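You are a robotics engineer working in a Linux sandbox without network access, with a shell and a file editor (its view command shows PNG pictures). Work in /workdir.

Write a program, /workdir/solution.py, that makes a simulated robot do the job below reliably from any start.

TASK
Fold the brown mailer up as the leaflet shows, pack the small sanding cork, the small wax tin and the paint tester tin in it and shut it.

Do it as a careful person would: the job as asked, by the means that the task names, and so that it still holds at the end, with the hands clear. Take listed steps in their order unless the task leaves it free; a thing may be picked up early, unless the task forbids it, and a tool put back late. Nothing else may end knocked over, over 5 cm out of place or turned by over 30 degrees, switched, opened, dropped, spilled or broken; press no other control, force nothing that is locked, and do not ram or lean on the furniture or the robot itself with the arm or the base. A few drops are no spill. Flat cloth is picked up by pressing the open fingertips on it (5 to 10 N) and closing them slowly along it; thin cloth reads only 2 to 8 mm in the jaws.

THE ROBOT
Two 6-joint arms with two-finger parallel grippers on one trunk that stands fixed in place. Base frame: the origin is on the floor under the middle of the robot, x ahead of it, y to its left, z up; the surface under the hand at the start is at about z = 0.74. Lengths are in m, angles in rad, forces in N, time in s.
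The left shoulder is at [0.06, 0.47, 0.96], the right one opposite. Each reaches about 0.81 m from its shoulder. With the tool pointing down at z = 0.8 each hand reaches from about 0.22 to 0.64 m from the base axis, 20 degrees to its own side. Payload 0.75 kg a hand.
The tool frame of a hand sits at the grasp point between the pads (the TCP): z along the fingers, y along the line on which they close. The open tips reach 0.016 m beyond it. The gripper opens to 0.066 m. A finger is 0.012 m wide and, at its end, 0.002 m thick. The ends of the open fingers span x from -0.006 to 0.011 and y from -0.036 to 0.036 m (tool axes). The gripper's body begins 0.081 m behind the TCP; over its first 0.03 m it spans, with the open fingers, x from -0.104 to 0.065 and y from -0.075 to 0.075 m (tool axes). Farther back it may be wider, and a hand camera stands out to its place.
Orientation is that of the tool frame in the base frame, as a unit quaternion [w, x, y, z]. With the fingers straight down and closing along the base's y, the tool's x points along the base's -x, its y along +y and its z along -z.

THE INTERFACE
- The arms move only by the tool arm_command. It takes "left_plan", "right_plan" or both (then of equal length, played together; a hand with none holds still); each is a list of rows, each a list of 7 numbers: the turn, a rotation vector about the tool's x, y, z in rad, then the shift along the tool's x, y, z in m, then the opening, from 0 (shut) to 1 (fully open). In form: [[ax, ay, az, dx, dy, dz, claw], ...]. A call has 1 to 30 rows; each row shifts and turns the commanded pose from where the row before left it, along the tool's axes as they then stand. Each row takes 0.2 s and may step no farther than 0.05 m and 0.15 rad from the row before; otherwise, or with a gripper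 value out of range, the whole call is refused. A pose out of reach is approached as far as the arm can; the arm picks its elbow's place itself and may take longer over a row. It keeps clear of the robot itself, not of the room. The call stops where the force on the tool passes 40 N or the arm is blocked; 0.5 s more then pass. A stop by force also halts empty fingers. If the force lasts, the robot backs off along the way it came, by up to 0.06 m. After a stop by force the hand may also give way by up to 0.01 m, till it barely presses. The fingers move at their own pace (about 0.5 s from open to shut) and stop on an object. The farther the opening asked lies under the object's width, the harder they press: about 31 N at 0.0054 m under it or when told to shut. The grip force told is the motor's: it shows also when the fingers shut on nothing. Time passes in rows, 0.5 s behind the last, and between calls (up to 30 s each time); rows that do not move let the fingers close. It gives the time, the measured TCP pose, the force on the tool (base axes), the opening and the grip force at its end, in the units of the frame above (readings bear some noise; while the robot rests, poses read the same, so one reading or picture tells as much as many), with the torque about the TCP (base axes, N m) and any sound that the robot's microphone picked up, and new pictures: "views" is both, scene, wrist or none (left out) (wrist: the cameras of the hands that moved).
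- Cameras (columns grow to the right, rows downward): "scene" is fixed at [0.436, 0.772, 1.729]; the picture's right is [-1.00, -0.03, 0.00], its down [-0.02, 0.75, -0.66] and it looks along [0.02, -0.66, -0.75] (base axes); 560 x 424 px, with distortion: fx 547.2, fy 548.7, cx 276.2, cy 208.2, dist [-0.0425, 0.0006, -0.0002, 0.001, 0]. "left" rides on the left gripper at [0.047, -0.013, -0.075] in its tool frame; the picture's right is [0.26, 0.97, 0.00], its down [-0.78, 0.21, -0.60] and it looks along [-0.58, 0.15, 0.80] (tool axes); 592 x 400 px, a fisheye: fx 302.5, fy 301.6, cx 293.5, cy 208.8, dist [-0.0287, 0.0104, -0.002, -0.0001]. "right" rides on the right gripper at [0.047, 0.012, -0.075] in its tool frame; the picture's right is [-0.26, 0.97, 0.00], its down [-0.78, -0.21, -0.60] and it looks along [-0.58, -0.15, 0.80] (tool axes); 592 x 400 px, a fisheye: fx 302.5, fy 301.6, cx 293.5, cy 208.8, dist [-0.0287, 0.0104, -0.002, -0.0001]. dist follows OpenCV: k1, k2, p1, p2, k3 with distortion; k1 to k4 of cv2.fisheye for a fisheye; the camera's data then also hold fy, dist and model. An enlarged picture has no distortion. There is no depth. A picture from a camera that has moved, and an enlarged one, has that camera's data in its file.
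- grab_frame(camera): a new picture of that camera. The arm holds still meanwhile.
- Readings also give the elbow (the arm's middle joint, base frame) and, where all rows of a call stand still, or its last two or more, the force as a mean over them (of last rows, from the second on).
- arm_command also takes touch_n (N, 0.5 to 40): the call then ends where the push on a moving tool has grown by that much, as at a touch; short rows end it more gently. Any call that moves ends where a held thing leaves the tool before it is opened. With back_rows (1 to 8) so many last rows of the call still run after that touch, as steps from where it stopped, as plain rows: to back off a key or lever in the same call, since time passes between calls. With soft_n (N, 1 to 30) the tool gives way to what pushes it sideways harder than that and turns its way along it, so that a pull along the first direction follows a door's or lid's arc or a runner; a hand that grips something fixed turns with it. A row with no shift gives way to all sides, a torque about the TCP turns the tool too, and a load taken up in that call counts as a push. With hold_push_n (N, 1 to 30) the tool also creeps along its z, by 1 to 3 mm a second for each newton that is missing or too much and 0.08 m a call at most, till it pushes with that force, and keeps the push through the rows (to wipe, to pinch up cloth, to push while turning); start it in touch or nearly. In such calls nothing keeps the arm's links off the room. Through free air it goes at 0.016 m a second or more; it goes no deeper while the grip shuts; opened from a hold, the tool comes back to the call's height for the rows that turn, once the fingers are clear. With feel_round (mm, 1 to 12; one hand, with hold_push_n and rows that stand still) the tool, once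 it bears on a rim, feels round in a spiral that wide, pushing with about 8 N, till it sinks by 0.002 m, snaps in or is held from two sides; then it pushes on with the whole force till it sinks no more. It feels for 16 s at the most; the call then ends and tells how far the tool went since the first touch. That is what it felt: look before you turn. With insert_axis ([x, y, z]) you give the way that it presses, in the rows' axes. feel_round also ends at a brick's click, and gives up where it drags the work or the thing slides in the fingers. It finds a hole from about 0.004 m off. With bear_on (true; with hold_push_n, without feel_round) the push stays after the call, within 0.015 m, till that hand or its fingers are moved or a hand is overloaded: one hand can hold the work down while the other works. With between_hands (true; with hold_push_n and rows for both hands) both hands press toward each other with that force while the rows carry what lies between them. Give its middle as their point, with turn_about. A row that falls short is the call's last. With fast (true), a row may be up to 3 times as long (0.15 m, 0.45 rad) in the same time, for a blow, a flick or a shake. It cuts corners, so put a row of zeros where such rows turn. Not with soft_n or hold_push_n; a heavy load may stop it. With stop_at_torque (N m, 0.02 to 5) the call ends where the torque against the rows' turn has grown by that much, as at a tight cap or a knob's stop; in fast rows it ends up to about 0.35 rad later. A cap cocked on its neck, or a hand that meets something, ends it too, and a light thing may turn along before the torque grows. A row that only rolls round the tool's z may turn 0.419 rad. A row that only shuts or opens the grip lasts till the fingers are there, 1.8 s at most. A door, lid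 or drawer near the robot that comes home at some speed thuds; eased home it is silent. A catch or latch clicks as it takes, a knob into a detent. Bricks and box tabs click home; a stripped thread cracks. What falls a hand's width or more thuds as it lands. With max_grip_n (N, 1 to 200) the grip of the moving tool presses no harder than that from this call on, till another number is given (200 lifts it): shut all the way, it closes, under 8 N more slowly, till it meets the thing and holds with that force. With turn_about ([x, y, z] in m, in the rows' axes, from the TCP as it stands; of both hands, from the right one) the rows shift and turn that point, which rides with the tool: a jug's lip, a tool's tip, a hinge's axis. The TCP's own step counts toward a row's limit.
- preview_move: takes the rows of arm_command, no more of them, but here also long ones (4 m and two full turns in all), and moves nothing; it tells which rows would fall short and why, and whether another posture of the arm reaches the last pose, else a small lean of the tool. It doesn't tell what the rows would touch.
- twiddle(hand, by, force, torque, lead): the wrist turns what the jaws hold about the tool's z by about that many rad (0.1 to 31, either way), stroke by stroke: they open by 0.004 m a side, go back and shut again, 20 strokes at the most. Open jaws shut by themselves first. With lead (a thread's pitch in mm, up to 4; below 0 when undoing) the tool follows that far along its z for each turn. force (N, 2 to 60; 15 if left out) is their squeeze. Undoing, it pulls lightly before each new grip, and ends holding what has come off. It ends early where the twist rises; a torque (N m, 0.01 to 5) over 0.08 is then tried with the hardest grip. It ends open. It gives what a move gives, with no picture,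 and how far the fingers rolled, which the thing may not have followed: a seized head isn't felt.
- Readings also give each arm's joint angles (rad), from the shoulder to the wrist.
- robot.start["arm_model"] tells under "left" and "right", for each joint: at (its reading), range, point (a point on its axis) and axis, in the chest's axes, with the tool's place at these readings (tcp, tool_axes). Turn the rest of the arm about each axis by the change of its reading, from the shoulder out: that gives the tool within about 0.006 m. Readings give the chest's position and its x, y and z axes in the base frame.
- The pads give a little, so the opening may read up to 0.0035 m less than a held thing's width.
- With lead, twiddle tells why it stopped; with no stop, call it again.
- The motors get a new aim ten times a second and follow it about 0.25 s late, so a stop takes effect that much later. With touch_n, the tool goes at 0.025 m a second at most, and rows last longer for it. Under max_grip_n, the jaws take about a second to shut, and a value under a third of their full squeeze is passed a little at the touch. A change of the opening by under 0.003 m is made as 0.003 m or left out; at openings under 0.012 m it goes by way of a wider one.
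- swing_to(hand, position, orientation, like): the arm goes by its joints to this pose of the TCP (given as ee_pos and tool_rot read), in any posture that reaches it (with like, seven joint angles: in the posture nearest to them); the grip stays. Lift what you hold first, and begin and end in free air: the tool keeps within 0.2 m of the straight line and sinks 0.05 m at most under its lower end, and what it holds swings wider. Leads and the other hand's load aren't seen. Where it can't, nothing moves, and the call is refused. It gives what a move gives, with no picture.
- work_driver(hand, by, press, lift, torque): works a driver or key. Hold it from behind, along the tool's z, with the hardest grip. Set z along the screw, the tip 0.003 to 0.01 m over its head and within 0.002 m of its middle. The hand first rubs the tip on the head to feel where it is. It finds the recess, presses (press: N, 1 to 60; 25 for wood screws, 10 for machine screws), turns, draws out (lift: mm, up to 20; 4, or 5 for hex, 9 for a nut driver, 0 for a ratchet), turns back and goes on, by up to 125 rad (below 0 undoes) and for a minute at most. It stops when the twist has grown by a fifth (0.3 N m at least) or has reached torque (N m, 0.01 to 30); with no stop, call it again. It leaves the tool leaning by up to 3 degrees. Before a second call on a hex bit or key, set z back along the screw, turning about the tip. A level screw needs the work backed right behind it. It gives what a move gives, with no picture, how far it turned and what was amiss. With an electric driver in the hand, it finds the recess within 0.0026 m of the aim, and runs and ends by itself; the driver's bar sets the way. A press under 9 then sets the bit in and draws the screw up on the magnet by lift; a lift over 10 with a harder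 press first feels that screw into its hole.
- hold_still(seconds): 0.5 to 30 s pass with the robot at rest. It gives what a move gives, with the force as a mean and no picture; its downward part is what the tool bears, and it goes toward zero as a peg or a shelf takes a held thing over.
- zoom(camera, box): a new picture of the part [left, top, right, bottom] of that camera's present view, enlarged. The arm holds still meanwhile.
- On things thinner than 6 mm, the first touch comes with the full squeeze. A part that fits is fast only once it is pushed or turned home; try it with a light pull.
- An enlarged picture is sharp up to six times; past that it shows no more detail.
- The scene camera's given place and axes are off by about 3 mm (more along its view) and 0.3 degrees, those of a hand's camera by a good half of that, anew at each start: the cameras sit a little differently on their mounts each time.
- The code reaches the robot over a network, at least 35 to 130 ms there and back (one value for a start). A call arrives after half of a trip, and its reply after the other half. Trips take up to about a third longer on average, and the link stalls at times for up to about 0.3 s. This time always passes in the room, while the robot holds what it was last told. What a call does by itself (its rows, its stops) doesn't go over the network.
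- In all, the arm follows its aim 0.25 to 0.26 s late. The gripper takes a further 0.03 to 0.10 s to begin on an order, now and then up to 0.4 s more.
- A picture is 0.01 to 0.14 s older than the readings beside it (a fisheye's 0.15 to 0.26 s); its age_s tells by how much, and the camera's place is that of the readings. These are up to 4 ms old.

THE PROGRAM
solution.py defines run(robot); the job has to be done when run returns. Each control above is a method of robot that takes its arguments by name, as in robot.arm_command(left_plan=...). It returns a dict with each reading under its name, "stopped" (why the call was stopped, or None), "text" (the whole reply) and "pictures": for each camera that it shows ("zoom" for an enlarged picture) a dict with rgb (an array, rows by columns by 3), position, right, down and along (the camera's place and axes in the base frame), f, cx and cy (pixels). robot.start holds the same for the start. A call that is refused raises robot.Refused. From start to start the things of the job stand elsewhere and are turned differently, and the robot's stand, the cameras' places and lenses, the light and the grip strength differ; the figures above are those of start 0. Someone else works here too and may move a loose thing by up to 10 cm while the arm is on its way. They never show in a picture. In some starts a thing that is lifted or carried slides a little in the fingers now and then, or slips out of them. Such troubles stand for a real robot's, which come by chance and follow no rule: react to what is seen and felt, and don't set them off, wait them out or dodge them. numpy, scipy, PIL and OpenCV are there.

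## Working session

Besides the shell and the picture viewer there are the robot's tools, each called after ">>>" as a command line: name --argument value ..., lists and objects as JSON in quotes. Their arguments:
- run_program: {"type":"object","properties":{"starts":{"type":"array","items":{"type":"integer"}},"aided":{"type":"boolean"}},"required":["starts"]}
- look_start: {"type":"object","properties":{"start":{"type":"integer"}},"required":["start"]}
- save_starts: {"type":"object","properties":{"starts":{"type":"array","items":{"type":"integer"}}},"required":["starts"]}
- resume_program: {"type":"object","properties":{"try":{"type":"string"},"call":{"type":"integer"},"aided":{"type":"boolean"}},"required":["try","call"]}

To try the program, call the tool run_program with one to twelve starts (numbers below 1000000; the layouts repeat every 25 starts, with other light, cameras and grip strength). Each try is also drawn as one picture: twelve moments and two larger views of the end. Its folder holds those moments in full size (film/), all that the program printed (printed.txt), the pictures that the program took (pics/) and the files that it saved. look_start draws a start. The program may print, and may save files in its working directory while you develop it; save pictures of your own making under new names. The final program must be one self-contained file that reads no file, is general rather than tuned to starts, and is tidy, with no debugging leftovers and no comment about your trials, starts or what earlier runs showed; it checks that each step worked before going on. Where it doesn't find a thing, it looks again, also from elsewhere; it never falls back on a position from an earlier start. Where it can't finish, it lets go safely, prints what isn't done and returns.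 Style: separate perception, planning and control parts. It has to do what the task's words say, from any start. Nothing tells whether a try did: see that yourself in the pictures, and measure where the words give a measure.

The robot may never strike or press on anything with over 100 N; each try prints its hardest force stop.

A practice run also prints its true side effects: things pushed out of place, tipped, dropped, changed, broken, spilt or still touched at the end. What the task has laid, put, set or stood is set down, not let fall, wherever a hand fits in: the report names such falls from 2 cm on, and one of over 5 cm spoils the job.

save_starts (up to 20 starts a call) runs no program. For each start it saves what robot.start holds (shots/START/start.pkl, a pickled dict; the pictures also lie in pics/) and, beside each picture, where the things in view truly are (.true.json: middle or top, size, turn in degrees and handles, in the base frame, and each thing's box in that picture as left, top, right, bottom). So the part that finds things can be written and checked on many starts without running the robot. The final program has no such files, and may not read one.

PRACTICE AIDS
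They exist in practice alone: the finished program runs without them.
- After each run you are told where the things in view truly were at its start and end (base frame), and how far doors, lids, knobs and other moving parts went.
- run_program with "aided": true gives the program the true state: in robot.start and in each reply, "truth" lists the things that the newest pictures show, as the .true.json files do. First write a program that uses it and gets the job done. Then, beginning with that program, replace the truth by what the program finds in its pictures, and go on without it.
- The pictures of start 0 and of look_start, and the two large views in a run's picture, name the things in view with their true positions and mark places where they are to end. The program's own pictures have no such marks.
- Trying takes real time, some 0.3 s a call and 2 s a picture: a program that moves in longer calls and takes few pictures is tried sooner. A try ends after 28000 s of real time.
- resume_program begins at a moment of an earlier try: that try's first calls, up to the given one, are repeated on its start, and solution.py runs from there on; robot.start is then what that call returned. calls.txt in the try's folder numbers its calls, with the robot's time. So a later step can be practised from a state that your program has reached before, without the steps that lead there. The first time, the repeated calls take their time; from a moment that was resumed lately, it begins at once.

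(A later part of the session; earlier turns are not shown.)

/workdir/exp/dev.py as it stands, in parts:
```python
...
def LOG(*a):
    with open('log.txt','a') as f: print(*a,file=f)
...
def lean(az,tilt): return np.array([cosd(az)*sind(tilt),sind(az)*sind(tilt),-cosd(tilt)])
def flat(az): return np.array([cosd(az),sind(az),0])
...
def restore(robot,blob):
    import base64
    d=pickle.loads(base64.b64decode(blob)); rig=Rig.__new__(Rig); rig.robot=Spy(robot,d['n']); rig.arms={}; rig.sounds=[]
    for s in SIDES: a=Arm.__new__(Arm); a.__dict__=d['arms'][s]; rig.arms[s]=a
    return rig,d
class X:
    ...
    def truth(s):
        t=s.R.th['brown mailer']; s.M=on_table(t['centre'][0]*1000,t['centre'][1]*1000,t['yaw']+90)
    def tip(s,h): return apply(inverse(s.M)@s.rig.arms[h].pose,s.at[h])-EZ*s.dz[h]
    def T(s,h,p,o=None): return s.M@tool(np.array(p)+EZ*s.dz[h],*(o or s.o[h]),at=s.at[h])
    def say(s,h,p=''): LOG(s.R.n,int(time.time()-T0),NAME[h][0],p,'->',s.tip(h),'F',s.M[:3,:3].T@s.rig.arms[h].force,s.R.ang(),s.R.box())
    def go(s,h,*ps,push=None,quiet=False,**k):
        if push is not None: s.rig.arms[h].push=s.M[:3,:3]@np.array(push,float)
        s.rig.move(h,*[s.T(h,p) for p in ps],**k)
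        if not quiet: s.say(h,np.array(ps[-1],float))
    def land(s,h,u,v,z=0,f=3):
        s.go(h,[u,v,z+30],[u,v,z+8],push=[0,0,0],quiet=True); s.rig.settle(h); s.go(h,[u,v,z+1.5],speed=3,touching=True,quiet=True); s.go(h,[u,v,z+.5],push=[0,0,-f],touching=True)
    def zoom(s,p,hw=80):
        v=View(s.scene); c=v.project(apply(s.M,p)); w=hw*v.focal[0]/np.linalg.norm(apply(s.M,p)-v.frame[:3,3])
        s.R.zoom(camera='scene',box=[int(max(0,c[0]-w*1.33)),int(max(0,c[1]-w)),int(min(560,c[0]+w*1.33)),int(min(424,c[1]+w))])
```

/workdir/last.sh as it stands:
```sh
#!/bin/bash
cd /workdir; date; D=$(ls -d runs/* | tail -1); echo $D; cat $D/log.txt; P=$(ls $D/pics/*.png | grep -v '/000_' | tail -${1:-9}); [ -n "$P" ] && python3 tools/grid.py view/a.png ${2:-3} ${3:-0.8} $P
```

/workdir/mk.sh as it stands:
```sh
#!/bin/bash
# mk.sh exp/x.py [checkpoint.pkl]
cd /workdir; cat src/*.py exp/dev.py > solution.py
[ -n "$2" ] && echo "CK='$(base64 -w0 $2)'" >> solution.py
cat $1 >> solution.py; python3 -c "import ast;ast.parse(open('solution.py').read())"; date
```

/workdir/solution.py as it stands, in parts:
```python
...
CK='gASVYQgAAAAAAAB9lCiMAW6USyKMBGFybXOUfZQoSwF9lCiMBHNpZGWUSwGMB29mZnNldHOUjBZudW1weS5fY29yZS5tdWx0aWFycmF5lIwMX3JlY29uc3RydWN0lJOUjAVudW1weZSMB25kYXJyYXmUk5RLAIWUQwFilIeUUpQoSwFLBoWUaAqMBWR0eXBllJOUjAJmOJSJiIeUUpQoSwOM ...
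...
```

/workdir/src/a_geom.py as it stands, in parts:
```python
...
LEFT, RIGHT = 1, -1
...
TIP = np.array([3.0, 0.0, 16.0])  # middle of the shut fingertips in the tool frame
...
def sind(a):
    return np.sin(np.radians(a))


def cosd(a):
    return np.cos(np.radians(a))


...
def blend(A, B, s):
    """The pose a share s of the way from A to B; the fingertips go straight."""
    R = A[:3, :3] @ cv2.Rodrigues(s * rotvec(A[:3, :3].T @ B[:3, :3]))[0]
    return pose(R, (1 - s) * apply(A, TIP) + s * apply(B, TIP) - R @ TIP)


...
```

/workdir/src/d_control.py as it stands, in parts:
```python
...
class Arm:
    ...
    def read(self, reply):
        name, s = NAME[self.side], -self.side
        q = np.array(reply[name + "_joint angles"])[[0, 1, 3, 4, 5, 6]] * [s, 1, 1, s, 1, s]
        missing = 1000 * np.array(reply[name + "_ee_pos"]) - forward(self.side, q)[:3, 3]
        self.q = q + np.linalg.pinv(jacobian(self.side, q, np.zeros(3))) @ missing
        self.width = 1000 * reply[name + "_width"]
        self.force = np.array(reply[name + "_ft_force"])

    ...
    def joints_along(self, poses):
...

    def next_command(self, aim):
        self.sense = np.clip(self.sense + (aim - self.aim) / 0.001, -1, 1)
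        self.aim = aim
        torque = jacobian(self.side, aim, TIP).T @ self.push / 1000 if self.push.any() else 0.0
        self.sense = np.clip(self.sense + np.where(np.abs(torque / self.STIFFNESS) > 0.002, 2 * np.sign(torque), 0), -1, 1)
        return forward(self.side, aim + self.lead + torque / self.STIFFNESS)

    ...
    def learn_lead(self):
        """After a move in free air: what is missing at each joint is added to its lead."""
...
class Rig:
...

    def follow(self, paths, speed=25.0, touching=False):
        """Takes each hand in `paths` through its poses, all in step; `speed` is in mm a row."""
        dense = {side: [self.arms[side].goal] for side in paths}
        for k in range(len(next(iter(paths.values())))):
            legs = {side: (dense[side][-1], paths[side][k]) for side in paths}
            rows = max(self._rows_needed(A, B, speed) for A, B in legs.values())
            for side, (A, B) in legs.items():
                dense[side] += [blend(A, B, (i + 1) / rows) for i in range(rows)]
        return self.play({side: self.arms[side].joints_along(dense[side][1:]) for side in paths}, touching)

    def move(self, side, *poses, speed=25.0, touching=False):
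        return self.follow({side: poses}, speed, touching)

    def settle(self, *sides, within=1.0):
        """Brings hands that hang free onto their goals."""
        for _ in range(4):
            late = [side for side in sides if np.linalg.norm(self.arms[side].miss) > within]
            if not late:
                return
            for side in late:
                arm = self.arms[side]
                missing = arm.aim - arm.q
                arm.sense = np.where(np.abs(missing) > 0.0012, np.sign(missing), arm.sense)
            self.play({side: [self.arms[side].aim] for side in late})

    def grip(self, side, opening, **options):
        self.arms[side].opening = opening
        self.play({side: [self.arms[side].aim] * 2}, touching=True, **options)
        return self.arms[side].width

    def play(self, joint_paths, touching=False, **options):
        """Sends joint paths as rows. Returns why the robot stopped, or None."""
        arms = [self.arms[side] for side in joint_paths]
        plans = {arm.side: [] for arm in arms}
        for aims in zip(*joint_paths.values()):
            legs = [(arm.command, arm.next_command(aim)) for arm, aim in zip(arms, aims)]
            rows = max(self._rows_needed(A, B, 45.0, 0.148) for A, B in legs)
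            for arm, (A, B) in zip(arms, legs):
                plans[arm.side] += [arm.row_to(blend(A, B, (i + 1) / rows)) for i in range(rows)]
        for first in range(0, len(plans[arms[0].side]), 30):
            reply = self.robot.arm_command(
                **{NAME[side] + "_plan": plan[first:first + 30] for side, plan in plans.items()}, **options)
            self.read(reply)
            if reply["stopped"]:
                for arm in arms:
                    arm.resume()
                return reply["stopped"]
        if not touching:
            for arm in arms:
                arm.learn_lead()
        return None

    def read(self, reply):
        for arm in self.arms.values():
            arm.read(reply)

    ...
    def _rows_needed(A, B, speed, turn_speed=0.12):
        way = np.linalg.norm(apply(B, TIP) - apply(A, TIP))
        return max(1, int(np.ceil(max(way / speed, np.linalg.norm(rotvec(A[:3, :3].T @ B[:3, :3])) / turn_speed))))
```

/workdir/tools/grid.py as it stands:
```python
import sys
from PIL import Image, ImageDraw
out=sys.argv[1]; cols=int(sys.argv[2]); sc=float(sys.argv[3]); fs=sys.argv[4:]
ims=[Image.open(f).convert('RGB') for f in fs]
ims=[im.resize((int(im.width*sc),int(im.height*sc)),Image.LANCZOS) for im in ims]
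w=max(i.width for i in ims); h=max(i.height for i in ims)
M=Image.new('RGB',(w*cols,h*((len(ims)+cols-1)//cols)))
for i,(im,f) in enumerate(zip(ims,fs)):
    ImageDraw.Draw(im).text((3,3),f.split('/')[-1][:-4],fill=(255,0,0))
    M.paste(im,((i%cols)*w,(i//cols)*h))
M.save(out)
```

View /workdir/view/a.png

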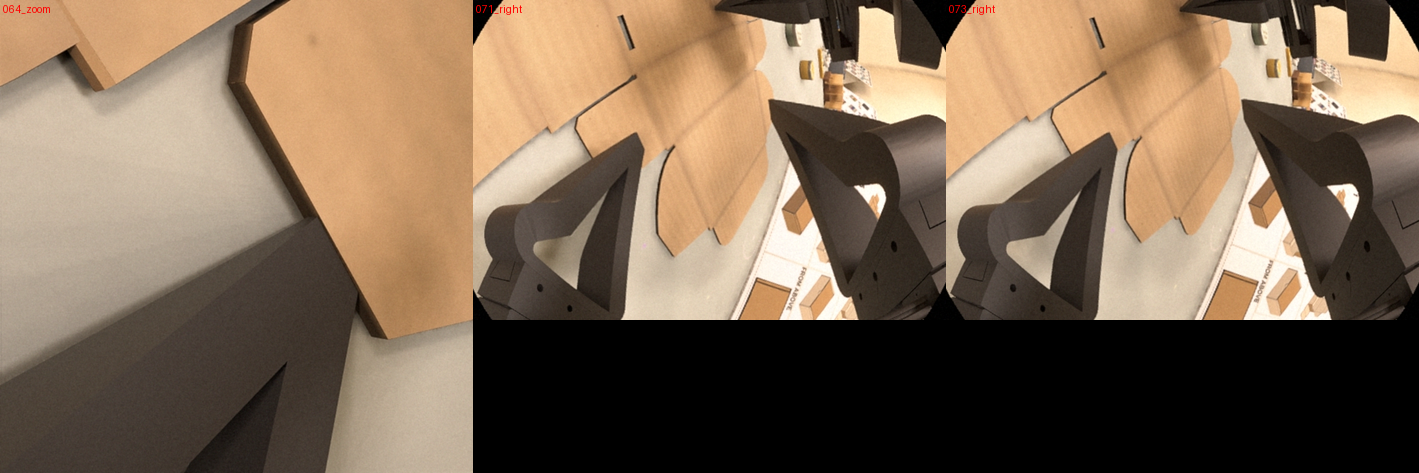

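```bash
cd /workdir
python3 - <<'E'
s=open('src/d_control.py').read()
a=s.index('    def follow('); b=s.index('    def settle(')
s=s[:a]+'''    def follow(self, paths, speed=25.0, touching=False):
        """Takes each hand in `paths` through its waypoints, all in step; `speed` is in mm a row.

        A waypoint is a pose, or a pose and the force (N) that the fingertips are to exert there.
        """
        dense = {side: [(self.arms[side].goal, self.arms[side].push)] for side in paths}
        for waypoints in zip(*paths.values()):
            legs = {side: (dense[side][-1], w if isinstance(w, tuple) else (w, np.zeros(3)))
                    for side, w in zip(paths, waypoints)}
            rows = max(self._rows_needed(a[0], b[0], speed) for a, b in legs.values())
            for side, (a, b) in legs.items():
                dense[side] += [(blend(a[0], b[0], s), (1 - s) * a[1] + s * b[1]) for s in np.linspace(0, 1, rows + 1)[1:]]
        joint_paths = {}
        for side, steps in dense.items():
            poses, pushes = zip(*steps[1:])
            joint_paths[side] = list(zip(self.arms[side].joints_along(poses), pushes))
        return self.play(joint_paths, touching)

    def move(self, side, *waypoints, speed=25.0, touching=False):
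        return self.follow({side: waypoints}, speed, touching)

'''+s[b:]
s=s.replace("self.play({side: [self.arms[side].aim] for side in late})","self.play({side: self.arms[side].stay(1) for side in late})")
s=s.replace("{side: [self.arms[side].aim] * 2}","{side: self.arms[side].stay(2)}")
s=s.replace("arm.next_command(aim))","arm.next_command(*aim))")
s=s.replace('''    def next_command(self, aim):
''','''    def stay(self, rows):
        return [(self.aim, self.push)] * rows

    def next_command(self, aim, push):
''').replace("        self.aim = aim\n","        self.aim, self.push = aim, push\n")
s=s.replace('''        if not touching:
            for arm in arms:
                arm.learn_lead()''','''        for arm in arms:
            if not touching and not arm.push.any():
                arm.learn_lead()''')
open('src/d_control.py','w').write(s)
s=open('exp/dev.py').read()
a=s.index("    def go(s,h"); b=s.index("    def land(")
s=s[:a]+'''    def go(s,h,*ps,push=(0,0,0),quiet=False,**k):
        F=np.broadcast_to(np.array(push,float),(len(ps),3))
        s.rig.move(h,*[(s.T(h,p),s.M[:3,:3]@f) for p,f in zip(ps,F)],**k)
        if not quiet: s.say(h,np.array(ps[-1],float))
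'''+s[b:]
open('exp/dev.py','w').write(s)
E
cat > exp/e5.py <<'E'
def run(robot):
    rig,d=restore(robot,CK); R=rig.robot; x=X(rig,d['M'])
    x.truth(); x.dz={LEFT:1.4,RIGHT:2.4}
    x.at[RIGHT]=TIP+[0,-31,0]; U=78
    arc=lambda a,r:[U,-85-r*cosd(a),z+r*sind(a)]
    for tilt,N in ((3,4),(20,4),(40,4),(55,4)):
        LOG('tilt',tilt,N); x.truth()
        x.o[RIGHT]=(lean(90,tilt),flat(90))
        x.land(RIGHT,U,-138,0,1); z=x.tip(RIGHT)[2]
        x.go(RIGHT,[U,-133,z],push=[0,N,-1],touching=True,speed=2); r=-x.tip(RIGHT)[1]-85
        R.zoom(camera='right',box=[130,130,250,220])
        for a in (4,8,13): x.go(RIGHT,arc(a,r),push=[0,N*cosd(a),-N*sind(a)],touching=True,speed=3)
        x.go(RIGHT,arc(13,r+15))
E
./mk.sh exp/e5.py runs/012_start19/ck_ear.pkl; head -3 runs/012_start19/calls.txt; tail -2 runs/012_start19/calls.txt
```

```text
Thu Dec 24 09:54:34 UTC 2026
1 1.8 s arm_command
2 3.7 s arm_command
3 3.8 s grab_frame
60 71.0 s grab_frame
61 81.5 s hold_still
```

>>> resume_program --try "012_start19" --call 61 --aided true

```text
start 19: the program ran to its end; ended at 123 s after 45 calls; force stops 0; side effects: wm box is still touched; picture: runs/013_start19/film.png
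truly, at the start (base frame, m): brown mailer middle [0.297, -0.059, 0.741], turned -90.0 degrees; small sanding cork middle [0.324, 0.331, 0.749], turned 111.0 degrees; brown mailer inside top [0.301, -0.059, 0.743], turned -90.0 degrees; small wax tin middle [0.401, 0.208, 0.75], turned 74.0 degrees; paint tester tin middle [0.493, 0.274, 0.753], turned -133.0 degrees; brown mailer back wall middle [0.38, -0.059, 0.741], turned to -0.0 degrees (shut 90.0, open 0.0); brown mailer left back ear middle [0.378, 0.05, 0.741], turned to 0.0 degrees (shut 90.0, open 0.0); brown mailer left outer wall middle [0.296, 0.058, 0.741], turned to -0.0 degrees (shut 90.0, open 0.0); brown mailer left wall top middle [0.296, 0.091, 0.741], turned to 0.0 degrees (shut 90.0, open 0.0); brown mailer lid middle [0.461, -0.059, 0.741], turned to -0.0 degrees (shut 90.0, open 0.0); brown mailer left lid wing middle [0.461, 0.04, 0.741], turned to 0.0 degrees (shut 90.0, open 0.0); brown mailer front wall middle [0.214, -0.059, 0.741], turned to -0.0 degrees (shut 90.0, open 0.0); brown mailer left inner wall middle [0.296, 0.123, 0.741], turned to 0.0 degrees (shut 90.0, open 0.0); brown mailer left front ear middle [0.215, 0.049, 0.741], turned to -0.0 degrees (shut 90.0, open 0.0); brown mailer right back ear middle [0.378, -0.167, 0.741], turned to 0.0 degrees (shut 90.0, open 0.0); brown mailer right outer wall middle [0.297, -0.177, 0.741], turned to -0.0 degrees (shut 90.0, open 0.0)
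truly, at the end (base frame, m): brown mailer middle [0.302, -0.064, 0.741], turned -88.0 degrees; small sanding cork middle [0.324, 0.331, 0.749], turned 111.0 degrees; brown mailer inside top [0.306, -0.064, 0.743], turned -88.0 degrees; small wax tin middle [0.401, 0.208, 0.75], turned 74.0 degrees; paint tester tin middle [0.493, 0.274, 0.753], turned -133.0 degrees; brown mailer right back ear middle [0.386, -0.17, 0.742], turned to 0.0 degrees (shut 90.0, open 0.0); brown mailer back wall middle [0.385, -0.061, 0.741], turned to 0.0 degrees (shut 90.0, open 0.0); brown mailer right wall top middle [0.306, -0.213, 0.742], turned to -0.0 degrees (shut 90.0, open 0.0); brown mailer right outer wall middle [0.305, -0.181, 0.742], turned to 0.1 degrees (shut 90.0, open 0.0); brown mailer right inner wall middle [0.307, -0.245, 0.742], turned to -0.0 degrees (shut 90.0, open 0.0); brown mailer left outer wall middle [0.298, 0.054, 0.742], turned to 0.1 degrees (shut 90.0, open 0.0); brown mailer left back ear middle [0.38, 0.047, 0.742], turned to 0.0 degrees (shut 90.0, open 0.0); brown mailer right lid wing middle [0.469, -0.157, 0.742], turned to 0.0 degrees (shut 90.0, open 0.0); brown mailer front wall middle [0.219, -0.066, 0.742], turned to 0.0 degrees (shut 90.0, open 0.0); brown mailer left wall top middle [0.297, 0.086, 0.742], turned to -0.0 degrees (shut 90.0, open 0.0); brown mailer lid middle [0.466, -0.059, 0.742], turned to -0.0 degrees (shut 90.0, open 0.0)
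truly, parts that move: brown mailer back wall turns from 90 (shut) to 0 (open) degrees: -0 at the start, -0 to -0 on the way, 0 at the end; brown mailer left back ear turns from 90 (shut) to 0 (open) degrees: 0 at the start, 0 to 0 on the way, 0 at the end; brown mailer left outer wall turns from 90 (shut) to 0 (open) degrees: -0 at the start, -0 to 0.1 on the way, 0.1 at the end; brown mailer left wall top turns from 90 (shut) to 0 (open) degrees: 0 at the start, 0 to 0 on the way, -0 at the end; brown mailer lid turns from 90 (shut) to 0 (open) degrees: -0 at the start, -0 to -0 on the way, -0 at the end; brown mailer left lid wing turns from 90 (shut) to 0 (open) degrees: 0 at the start, 0 to 0 on the way, 0 at the end; brown mailer front wall turns from 90 (shut) to 0 (open) degrees: -0 at the start, -0 to 0.1 on the way, 0 at the end; brown mailer left inner wall turns from 90 (shut) to 0 (open) degrees: 0 at the start, 0 to 0 on the way, -0 at the end
```

```bash
cd /workdir; ./last.sh 4 4 0.6
```

```text
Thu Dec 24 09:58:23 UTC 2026
runs/013_start19
tilt 3 4
64 76 r [  78.  -138.     0.5] -> [  78.4 -138.1   -0.2] F [-3.  -2.4  3.9]  box [0.301, -0.064, 0.741] -89.0 0
65 78 r [  78.  -133.    -0.2] -> [  79.4 -133.4    0.3] F [ -7.6 -12.9   4.2]  
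67 84 r [  78.  -133.3    3.2] -> [  79.5 -133.1    0.6] F [ 0.3 -7.4 -7. ]  
68 86 r [  78.  -132.9    6.6] -> [  79.4 -132.7    4.2] F [ 1.4 -5.8 -7.3] right back ear=5 
69 88 r [  78.  -132.2   10.7] -> [  79.9 -132.6    7.4] F [-0.4 -6.9 -5.5] right back ear=9 
70 90 r [  78.  -146.8   14.1] -> [  80.7 -144.    14. ] F [ 6.3  4.6 -3.8]  
tilt 20 4
77 104 r [  78.  -138.     0.5] -> [  79.9 -136.7    1. ] F [-2.7 -1.5  3.9]  
78 107 r [  78. -133.    1.] -> [  77.3 -133.4    0.7] F [ -6.3 -10.2   2.8]  
80 112 r [  78.  -133.3    4.3] -> [  77.4 -133.1    2. ] F [ 0.6 -6.9 -6.5] right back ear=2 
81 114 r [  78.  -132.9    7.7] -> [  77.3 -132.7    5.2] F [ 0.2 -5.8 -7.3] right back ear=5 
82 116 r [  78.  -132.2   11.9] -> [  70.6 -120.7   11.9] F [-0.8  0.6 -6.4]  
83 117 r [  78.  -146.8   15.2] -> [  78.  -147.3   14.4] F [ 5.4  3.2 -5. ]  
tilt 40 4
89 128 r [  78.  -138.     0.5] -> [  78.7 -137.4    0.7] F [-3.1 -2.   3. ]  
90 131 r [  78.  -133.     0.7] -> [  77.1 -133.2    1.1] F [-6.3 -9.2  3.3]  
92 135 r [  78.  -133.1    4. ] -> [  79.9 -132.5    5.6] F [ 5.3 -5.4 -7.2] right back ear=5 
93 137 r [  78.  -132.8    7.4] -> [  80.3 -131.9    8.6] F [ 3.  -4.  -6.3] right back ear=8 box [0.302, -0.064, 0.741] -88.0 0
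94 139 r [  78.  -132.    11.5] -> [  80.2 -130.9   12.6] F [ 2.1 -5.5 -5.5] right back ear=13 
95 140 r [  78.  -146.6   14.9] -> [  78.4 -145.6   16.3] F [ 5.9  2.5 -5.6]  
tilt 55 4
100 150 r [  78.  -138.     0.5] -> [  76.4 -138.2    0.5] F [-4.2 -1.4  6.1]  
101 152 r [  78.  -133.     0.5] -> [  76.5 -133.5    0.6] F [-2.9 -7.1  5.1]  
103 156 r [  78.  -133.4    3.9] -> [  76.3 -132.9    2.8] F [ 5.6 -3.3 -6.4] right back ear=3 
104 158 r [  78.  -133.     7.3] -> [  76.3 -132.8    5.4] F [ 4.9 -3.2 -7.1] right back ear=6 
105 160 r [  78.  -132.3   11.5] -> [  76.6 -132.1    9. ] F [ 4.9 -2.9 -7.3] right back ear=10 
106 162 r [  78.  -146.9   14.8] -> [  78.2 -148.9   13.4] F [ 5.9  1.5 -5.8]  
```

View /workdir/view/a.png

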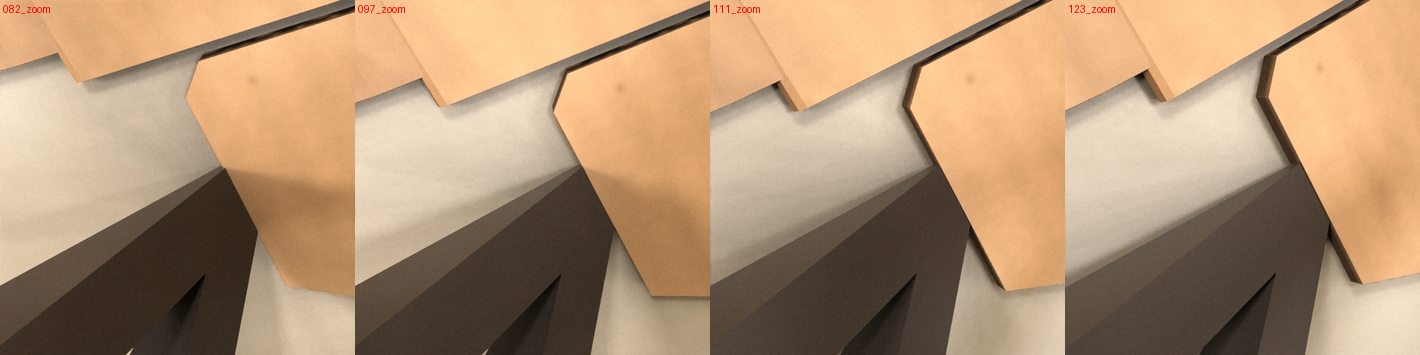

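```bash
cd /workdir && ls -la . src exp tools runs && cat mk.sh last.sh
```

```text
.:
total 80
drwxr-xr-x 10 agent agent  4096 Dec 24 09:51 .
drwxr-xr-x 22 root  root   4096 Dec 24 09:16 ..
drwxr-xr-x  2 agent agent  4096 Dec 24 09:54 exp
-rwxr-xr-x  1 agent agent   211 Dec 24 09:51 last.sh
-rwxr-xr-x  1 agent agent   247 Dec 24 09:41 mk.sh
drwxr-xr-x  2 agent agent  4096 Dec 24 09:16 pics
drwxr-xr-x 14 agent agent  4096 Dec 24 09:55 runs
drwxr-xr-x 27 agent agent  4096 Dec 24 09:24 shots
-rw-r--r--  1 agent agent 27150 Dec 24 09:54 solution.py
drwxr-xr-x  2 agent agent  4096 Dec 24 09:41 src
drwxr-xr-x  3 agent agent  4096 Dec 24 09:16 start0
drwxr-xr-x  2 agent agent  4096 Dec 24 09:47 tools
drwxr-xr-x  2 agent agent  4096 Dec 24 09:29 view

exp:
total 96
drwxr-xr-x  2 agent agent  4096 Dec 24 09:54 .
drwxr-xr-x 10 agent agent  4096 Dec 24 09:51 ..
-rw-r--r--  1 agent agent  1870 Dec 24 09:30 base0.py
-rw-r--r--  1 agent agent 54220 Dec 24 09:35 cal0.pkl
-rw-r--r--  1 agent agent  6946 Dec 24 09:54 dev.py
-rw-r--r--  1 agent agent  1029 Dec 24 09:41 e1.py
-rw-r--r--  1 agent agent   733 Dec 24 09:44 e2.py
-rw-r--r--  1 agent agent   820 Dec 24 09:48 e3.py
-rw-r--r--  1 agent agent   932 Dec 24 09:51 e4.py
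-rw-r--r--  1 agent agent   658 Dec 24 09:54 e5.py

runs:
total 56
drwxr-xr-x 14 agent agent 4096 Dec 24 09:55 .
drwxr-xr-x 10 agent agent 4096 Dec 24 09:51 ..
drwxr-xr-x  4 agent agent 4096 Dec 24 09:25 003_start19
drwxr-xr-x  4 agent agent 4096 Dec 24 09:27 004_start24
drwxr-xr-x  4 agent agent 4096 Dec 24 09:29 005_start24
drwxr-xr-x  4 agent agent 4096 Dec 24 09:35 006_start12
drwxr-xr-x  4 agent agent 4096 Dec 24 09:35 006_start19
drwxr-xr-x  4 agent agent 4096 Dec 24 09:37 007_start19
drwxr-xr-x  4 agent agent 4096 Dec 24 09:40 008_start19
drwxr-xr-x  4 agent agent 4096 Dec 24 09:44 009_start19
drwxr-xr-x  3 agent agent 4096 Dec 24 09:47 010_start19
drwxr-xr-x  4 agent agent 4096 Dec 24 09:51 011_start19
drwxr-xr-x  4 agent agent 4096 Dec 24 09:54 012_start19
drwxr-xr-x  4 agent agent 4096 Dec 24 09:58 013_start19

src:
total 32
drwxr-xr-x  2 agent agent 4096 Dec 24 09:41 .
drwxr-xr-x 10 agent agent 4096 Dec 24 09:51 ..
-rw-r--r--  1 agent agent 4106 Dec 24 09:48 a_geom.py
-rw-r--r--  1 agent agent 3338 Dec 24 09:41 b_model.py
-rw-r--r--  1 agent agent 1904 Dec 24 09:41 c_percept.py
-rw-r--r--  1 agent agent 7116 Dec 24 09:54 d_control.py

tools:
total 56
drwxr-xr-x  2 agent agent 4096 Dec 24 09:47 .
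drwxr-xr-x 10 agent agent 4096 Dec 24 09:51 ..
-rw-r--r--  1 agent agent  856 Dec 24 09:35 cal0.py
-rw-r--r--  1 agent agent 1955 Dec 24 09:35 cal1.py
-rw-r--r--  1 agent agent  862 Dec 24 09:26 cam.py
-rw-r--r--  1 agent agent 3645 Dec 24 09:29 fit0.py
-rw-r--r--  1 agent agent  531 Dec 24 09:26 grid.py
-rw-r--r--  1 agent agent 1254 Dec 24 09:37 grip0.py
-rw-r--r--  1 agent agent  981 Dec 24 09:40 kp.py
-rw-r--r--  1 agent agent  368 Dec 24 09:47 kp2.py
-rw-r--r--  1 agent agent  903 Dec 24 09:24 mont.py
-rw-r--r--  1 agent agent  855 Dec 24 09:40 plot.py
-rw-r--r--  1 agent agent  701 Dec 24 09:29 rect0.py
-rw-r--r--  1 agent agent  709 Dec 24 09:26 truthgeo.py
#!/bin/bash
# mk.sh exp/x.py [checkpoint.pkl]
cd /workdir; cat src/*.py exp/dev.py > solution.py
[ -n "$2" ] && echo "CK='$(base64 -w0 $2)'" >> solution.py
cat $1 >> solution.py; python3 -c "import ast;ast.parse(open('solution.py').read())"; date
#!/bin/bash
cd /workdir; date; D=$(ls -d runs/* | tail -1); echo $D; cat $D/log.txt; P=$(ls $D/pics/*.png | grep -v '/000_' | tail -${1:-9}); [ -n "$P" ] && python3 tools/grid.py view/a.png ${2:-3} ${3:-0.8} $P
```

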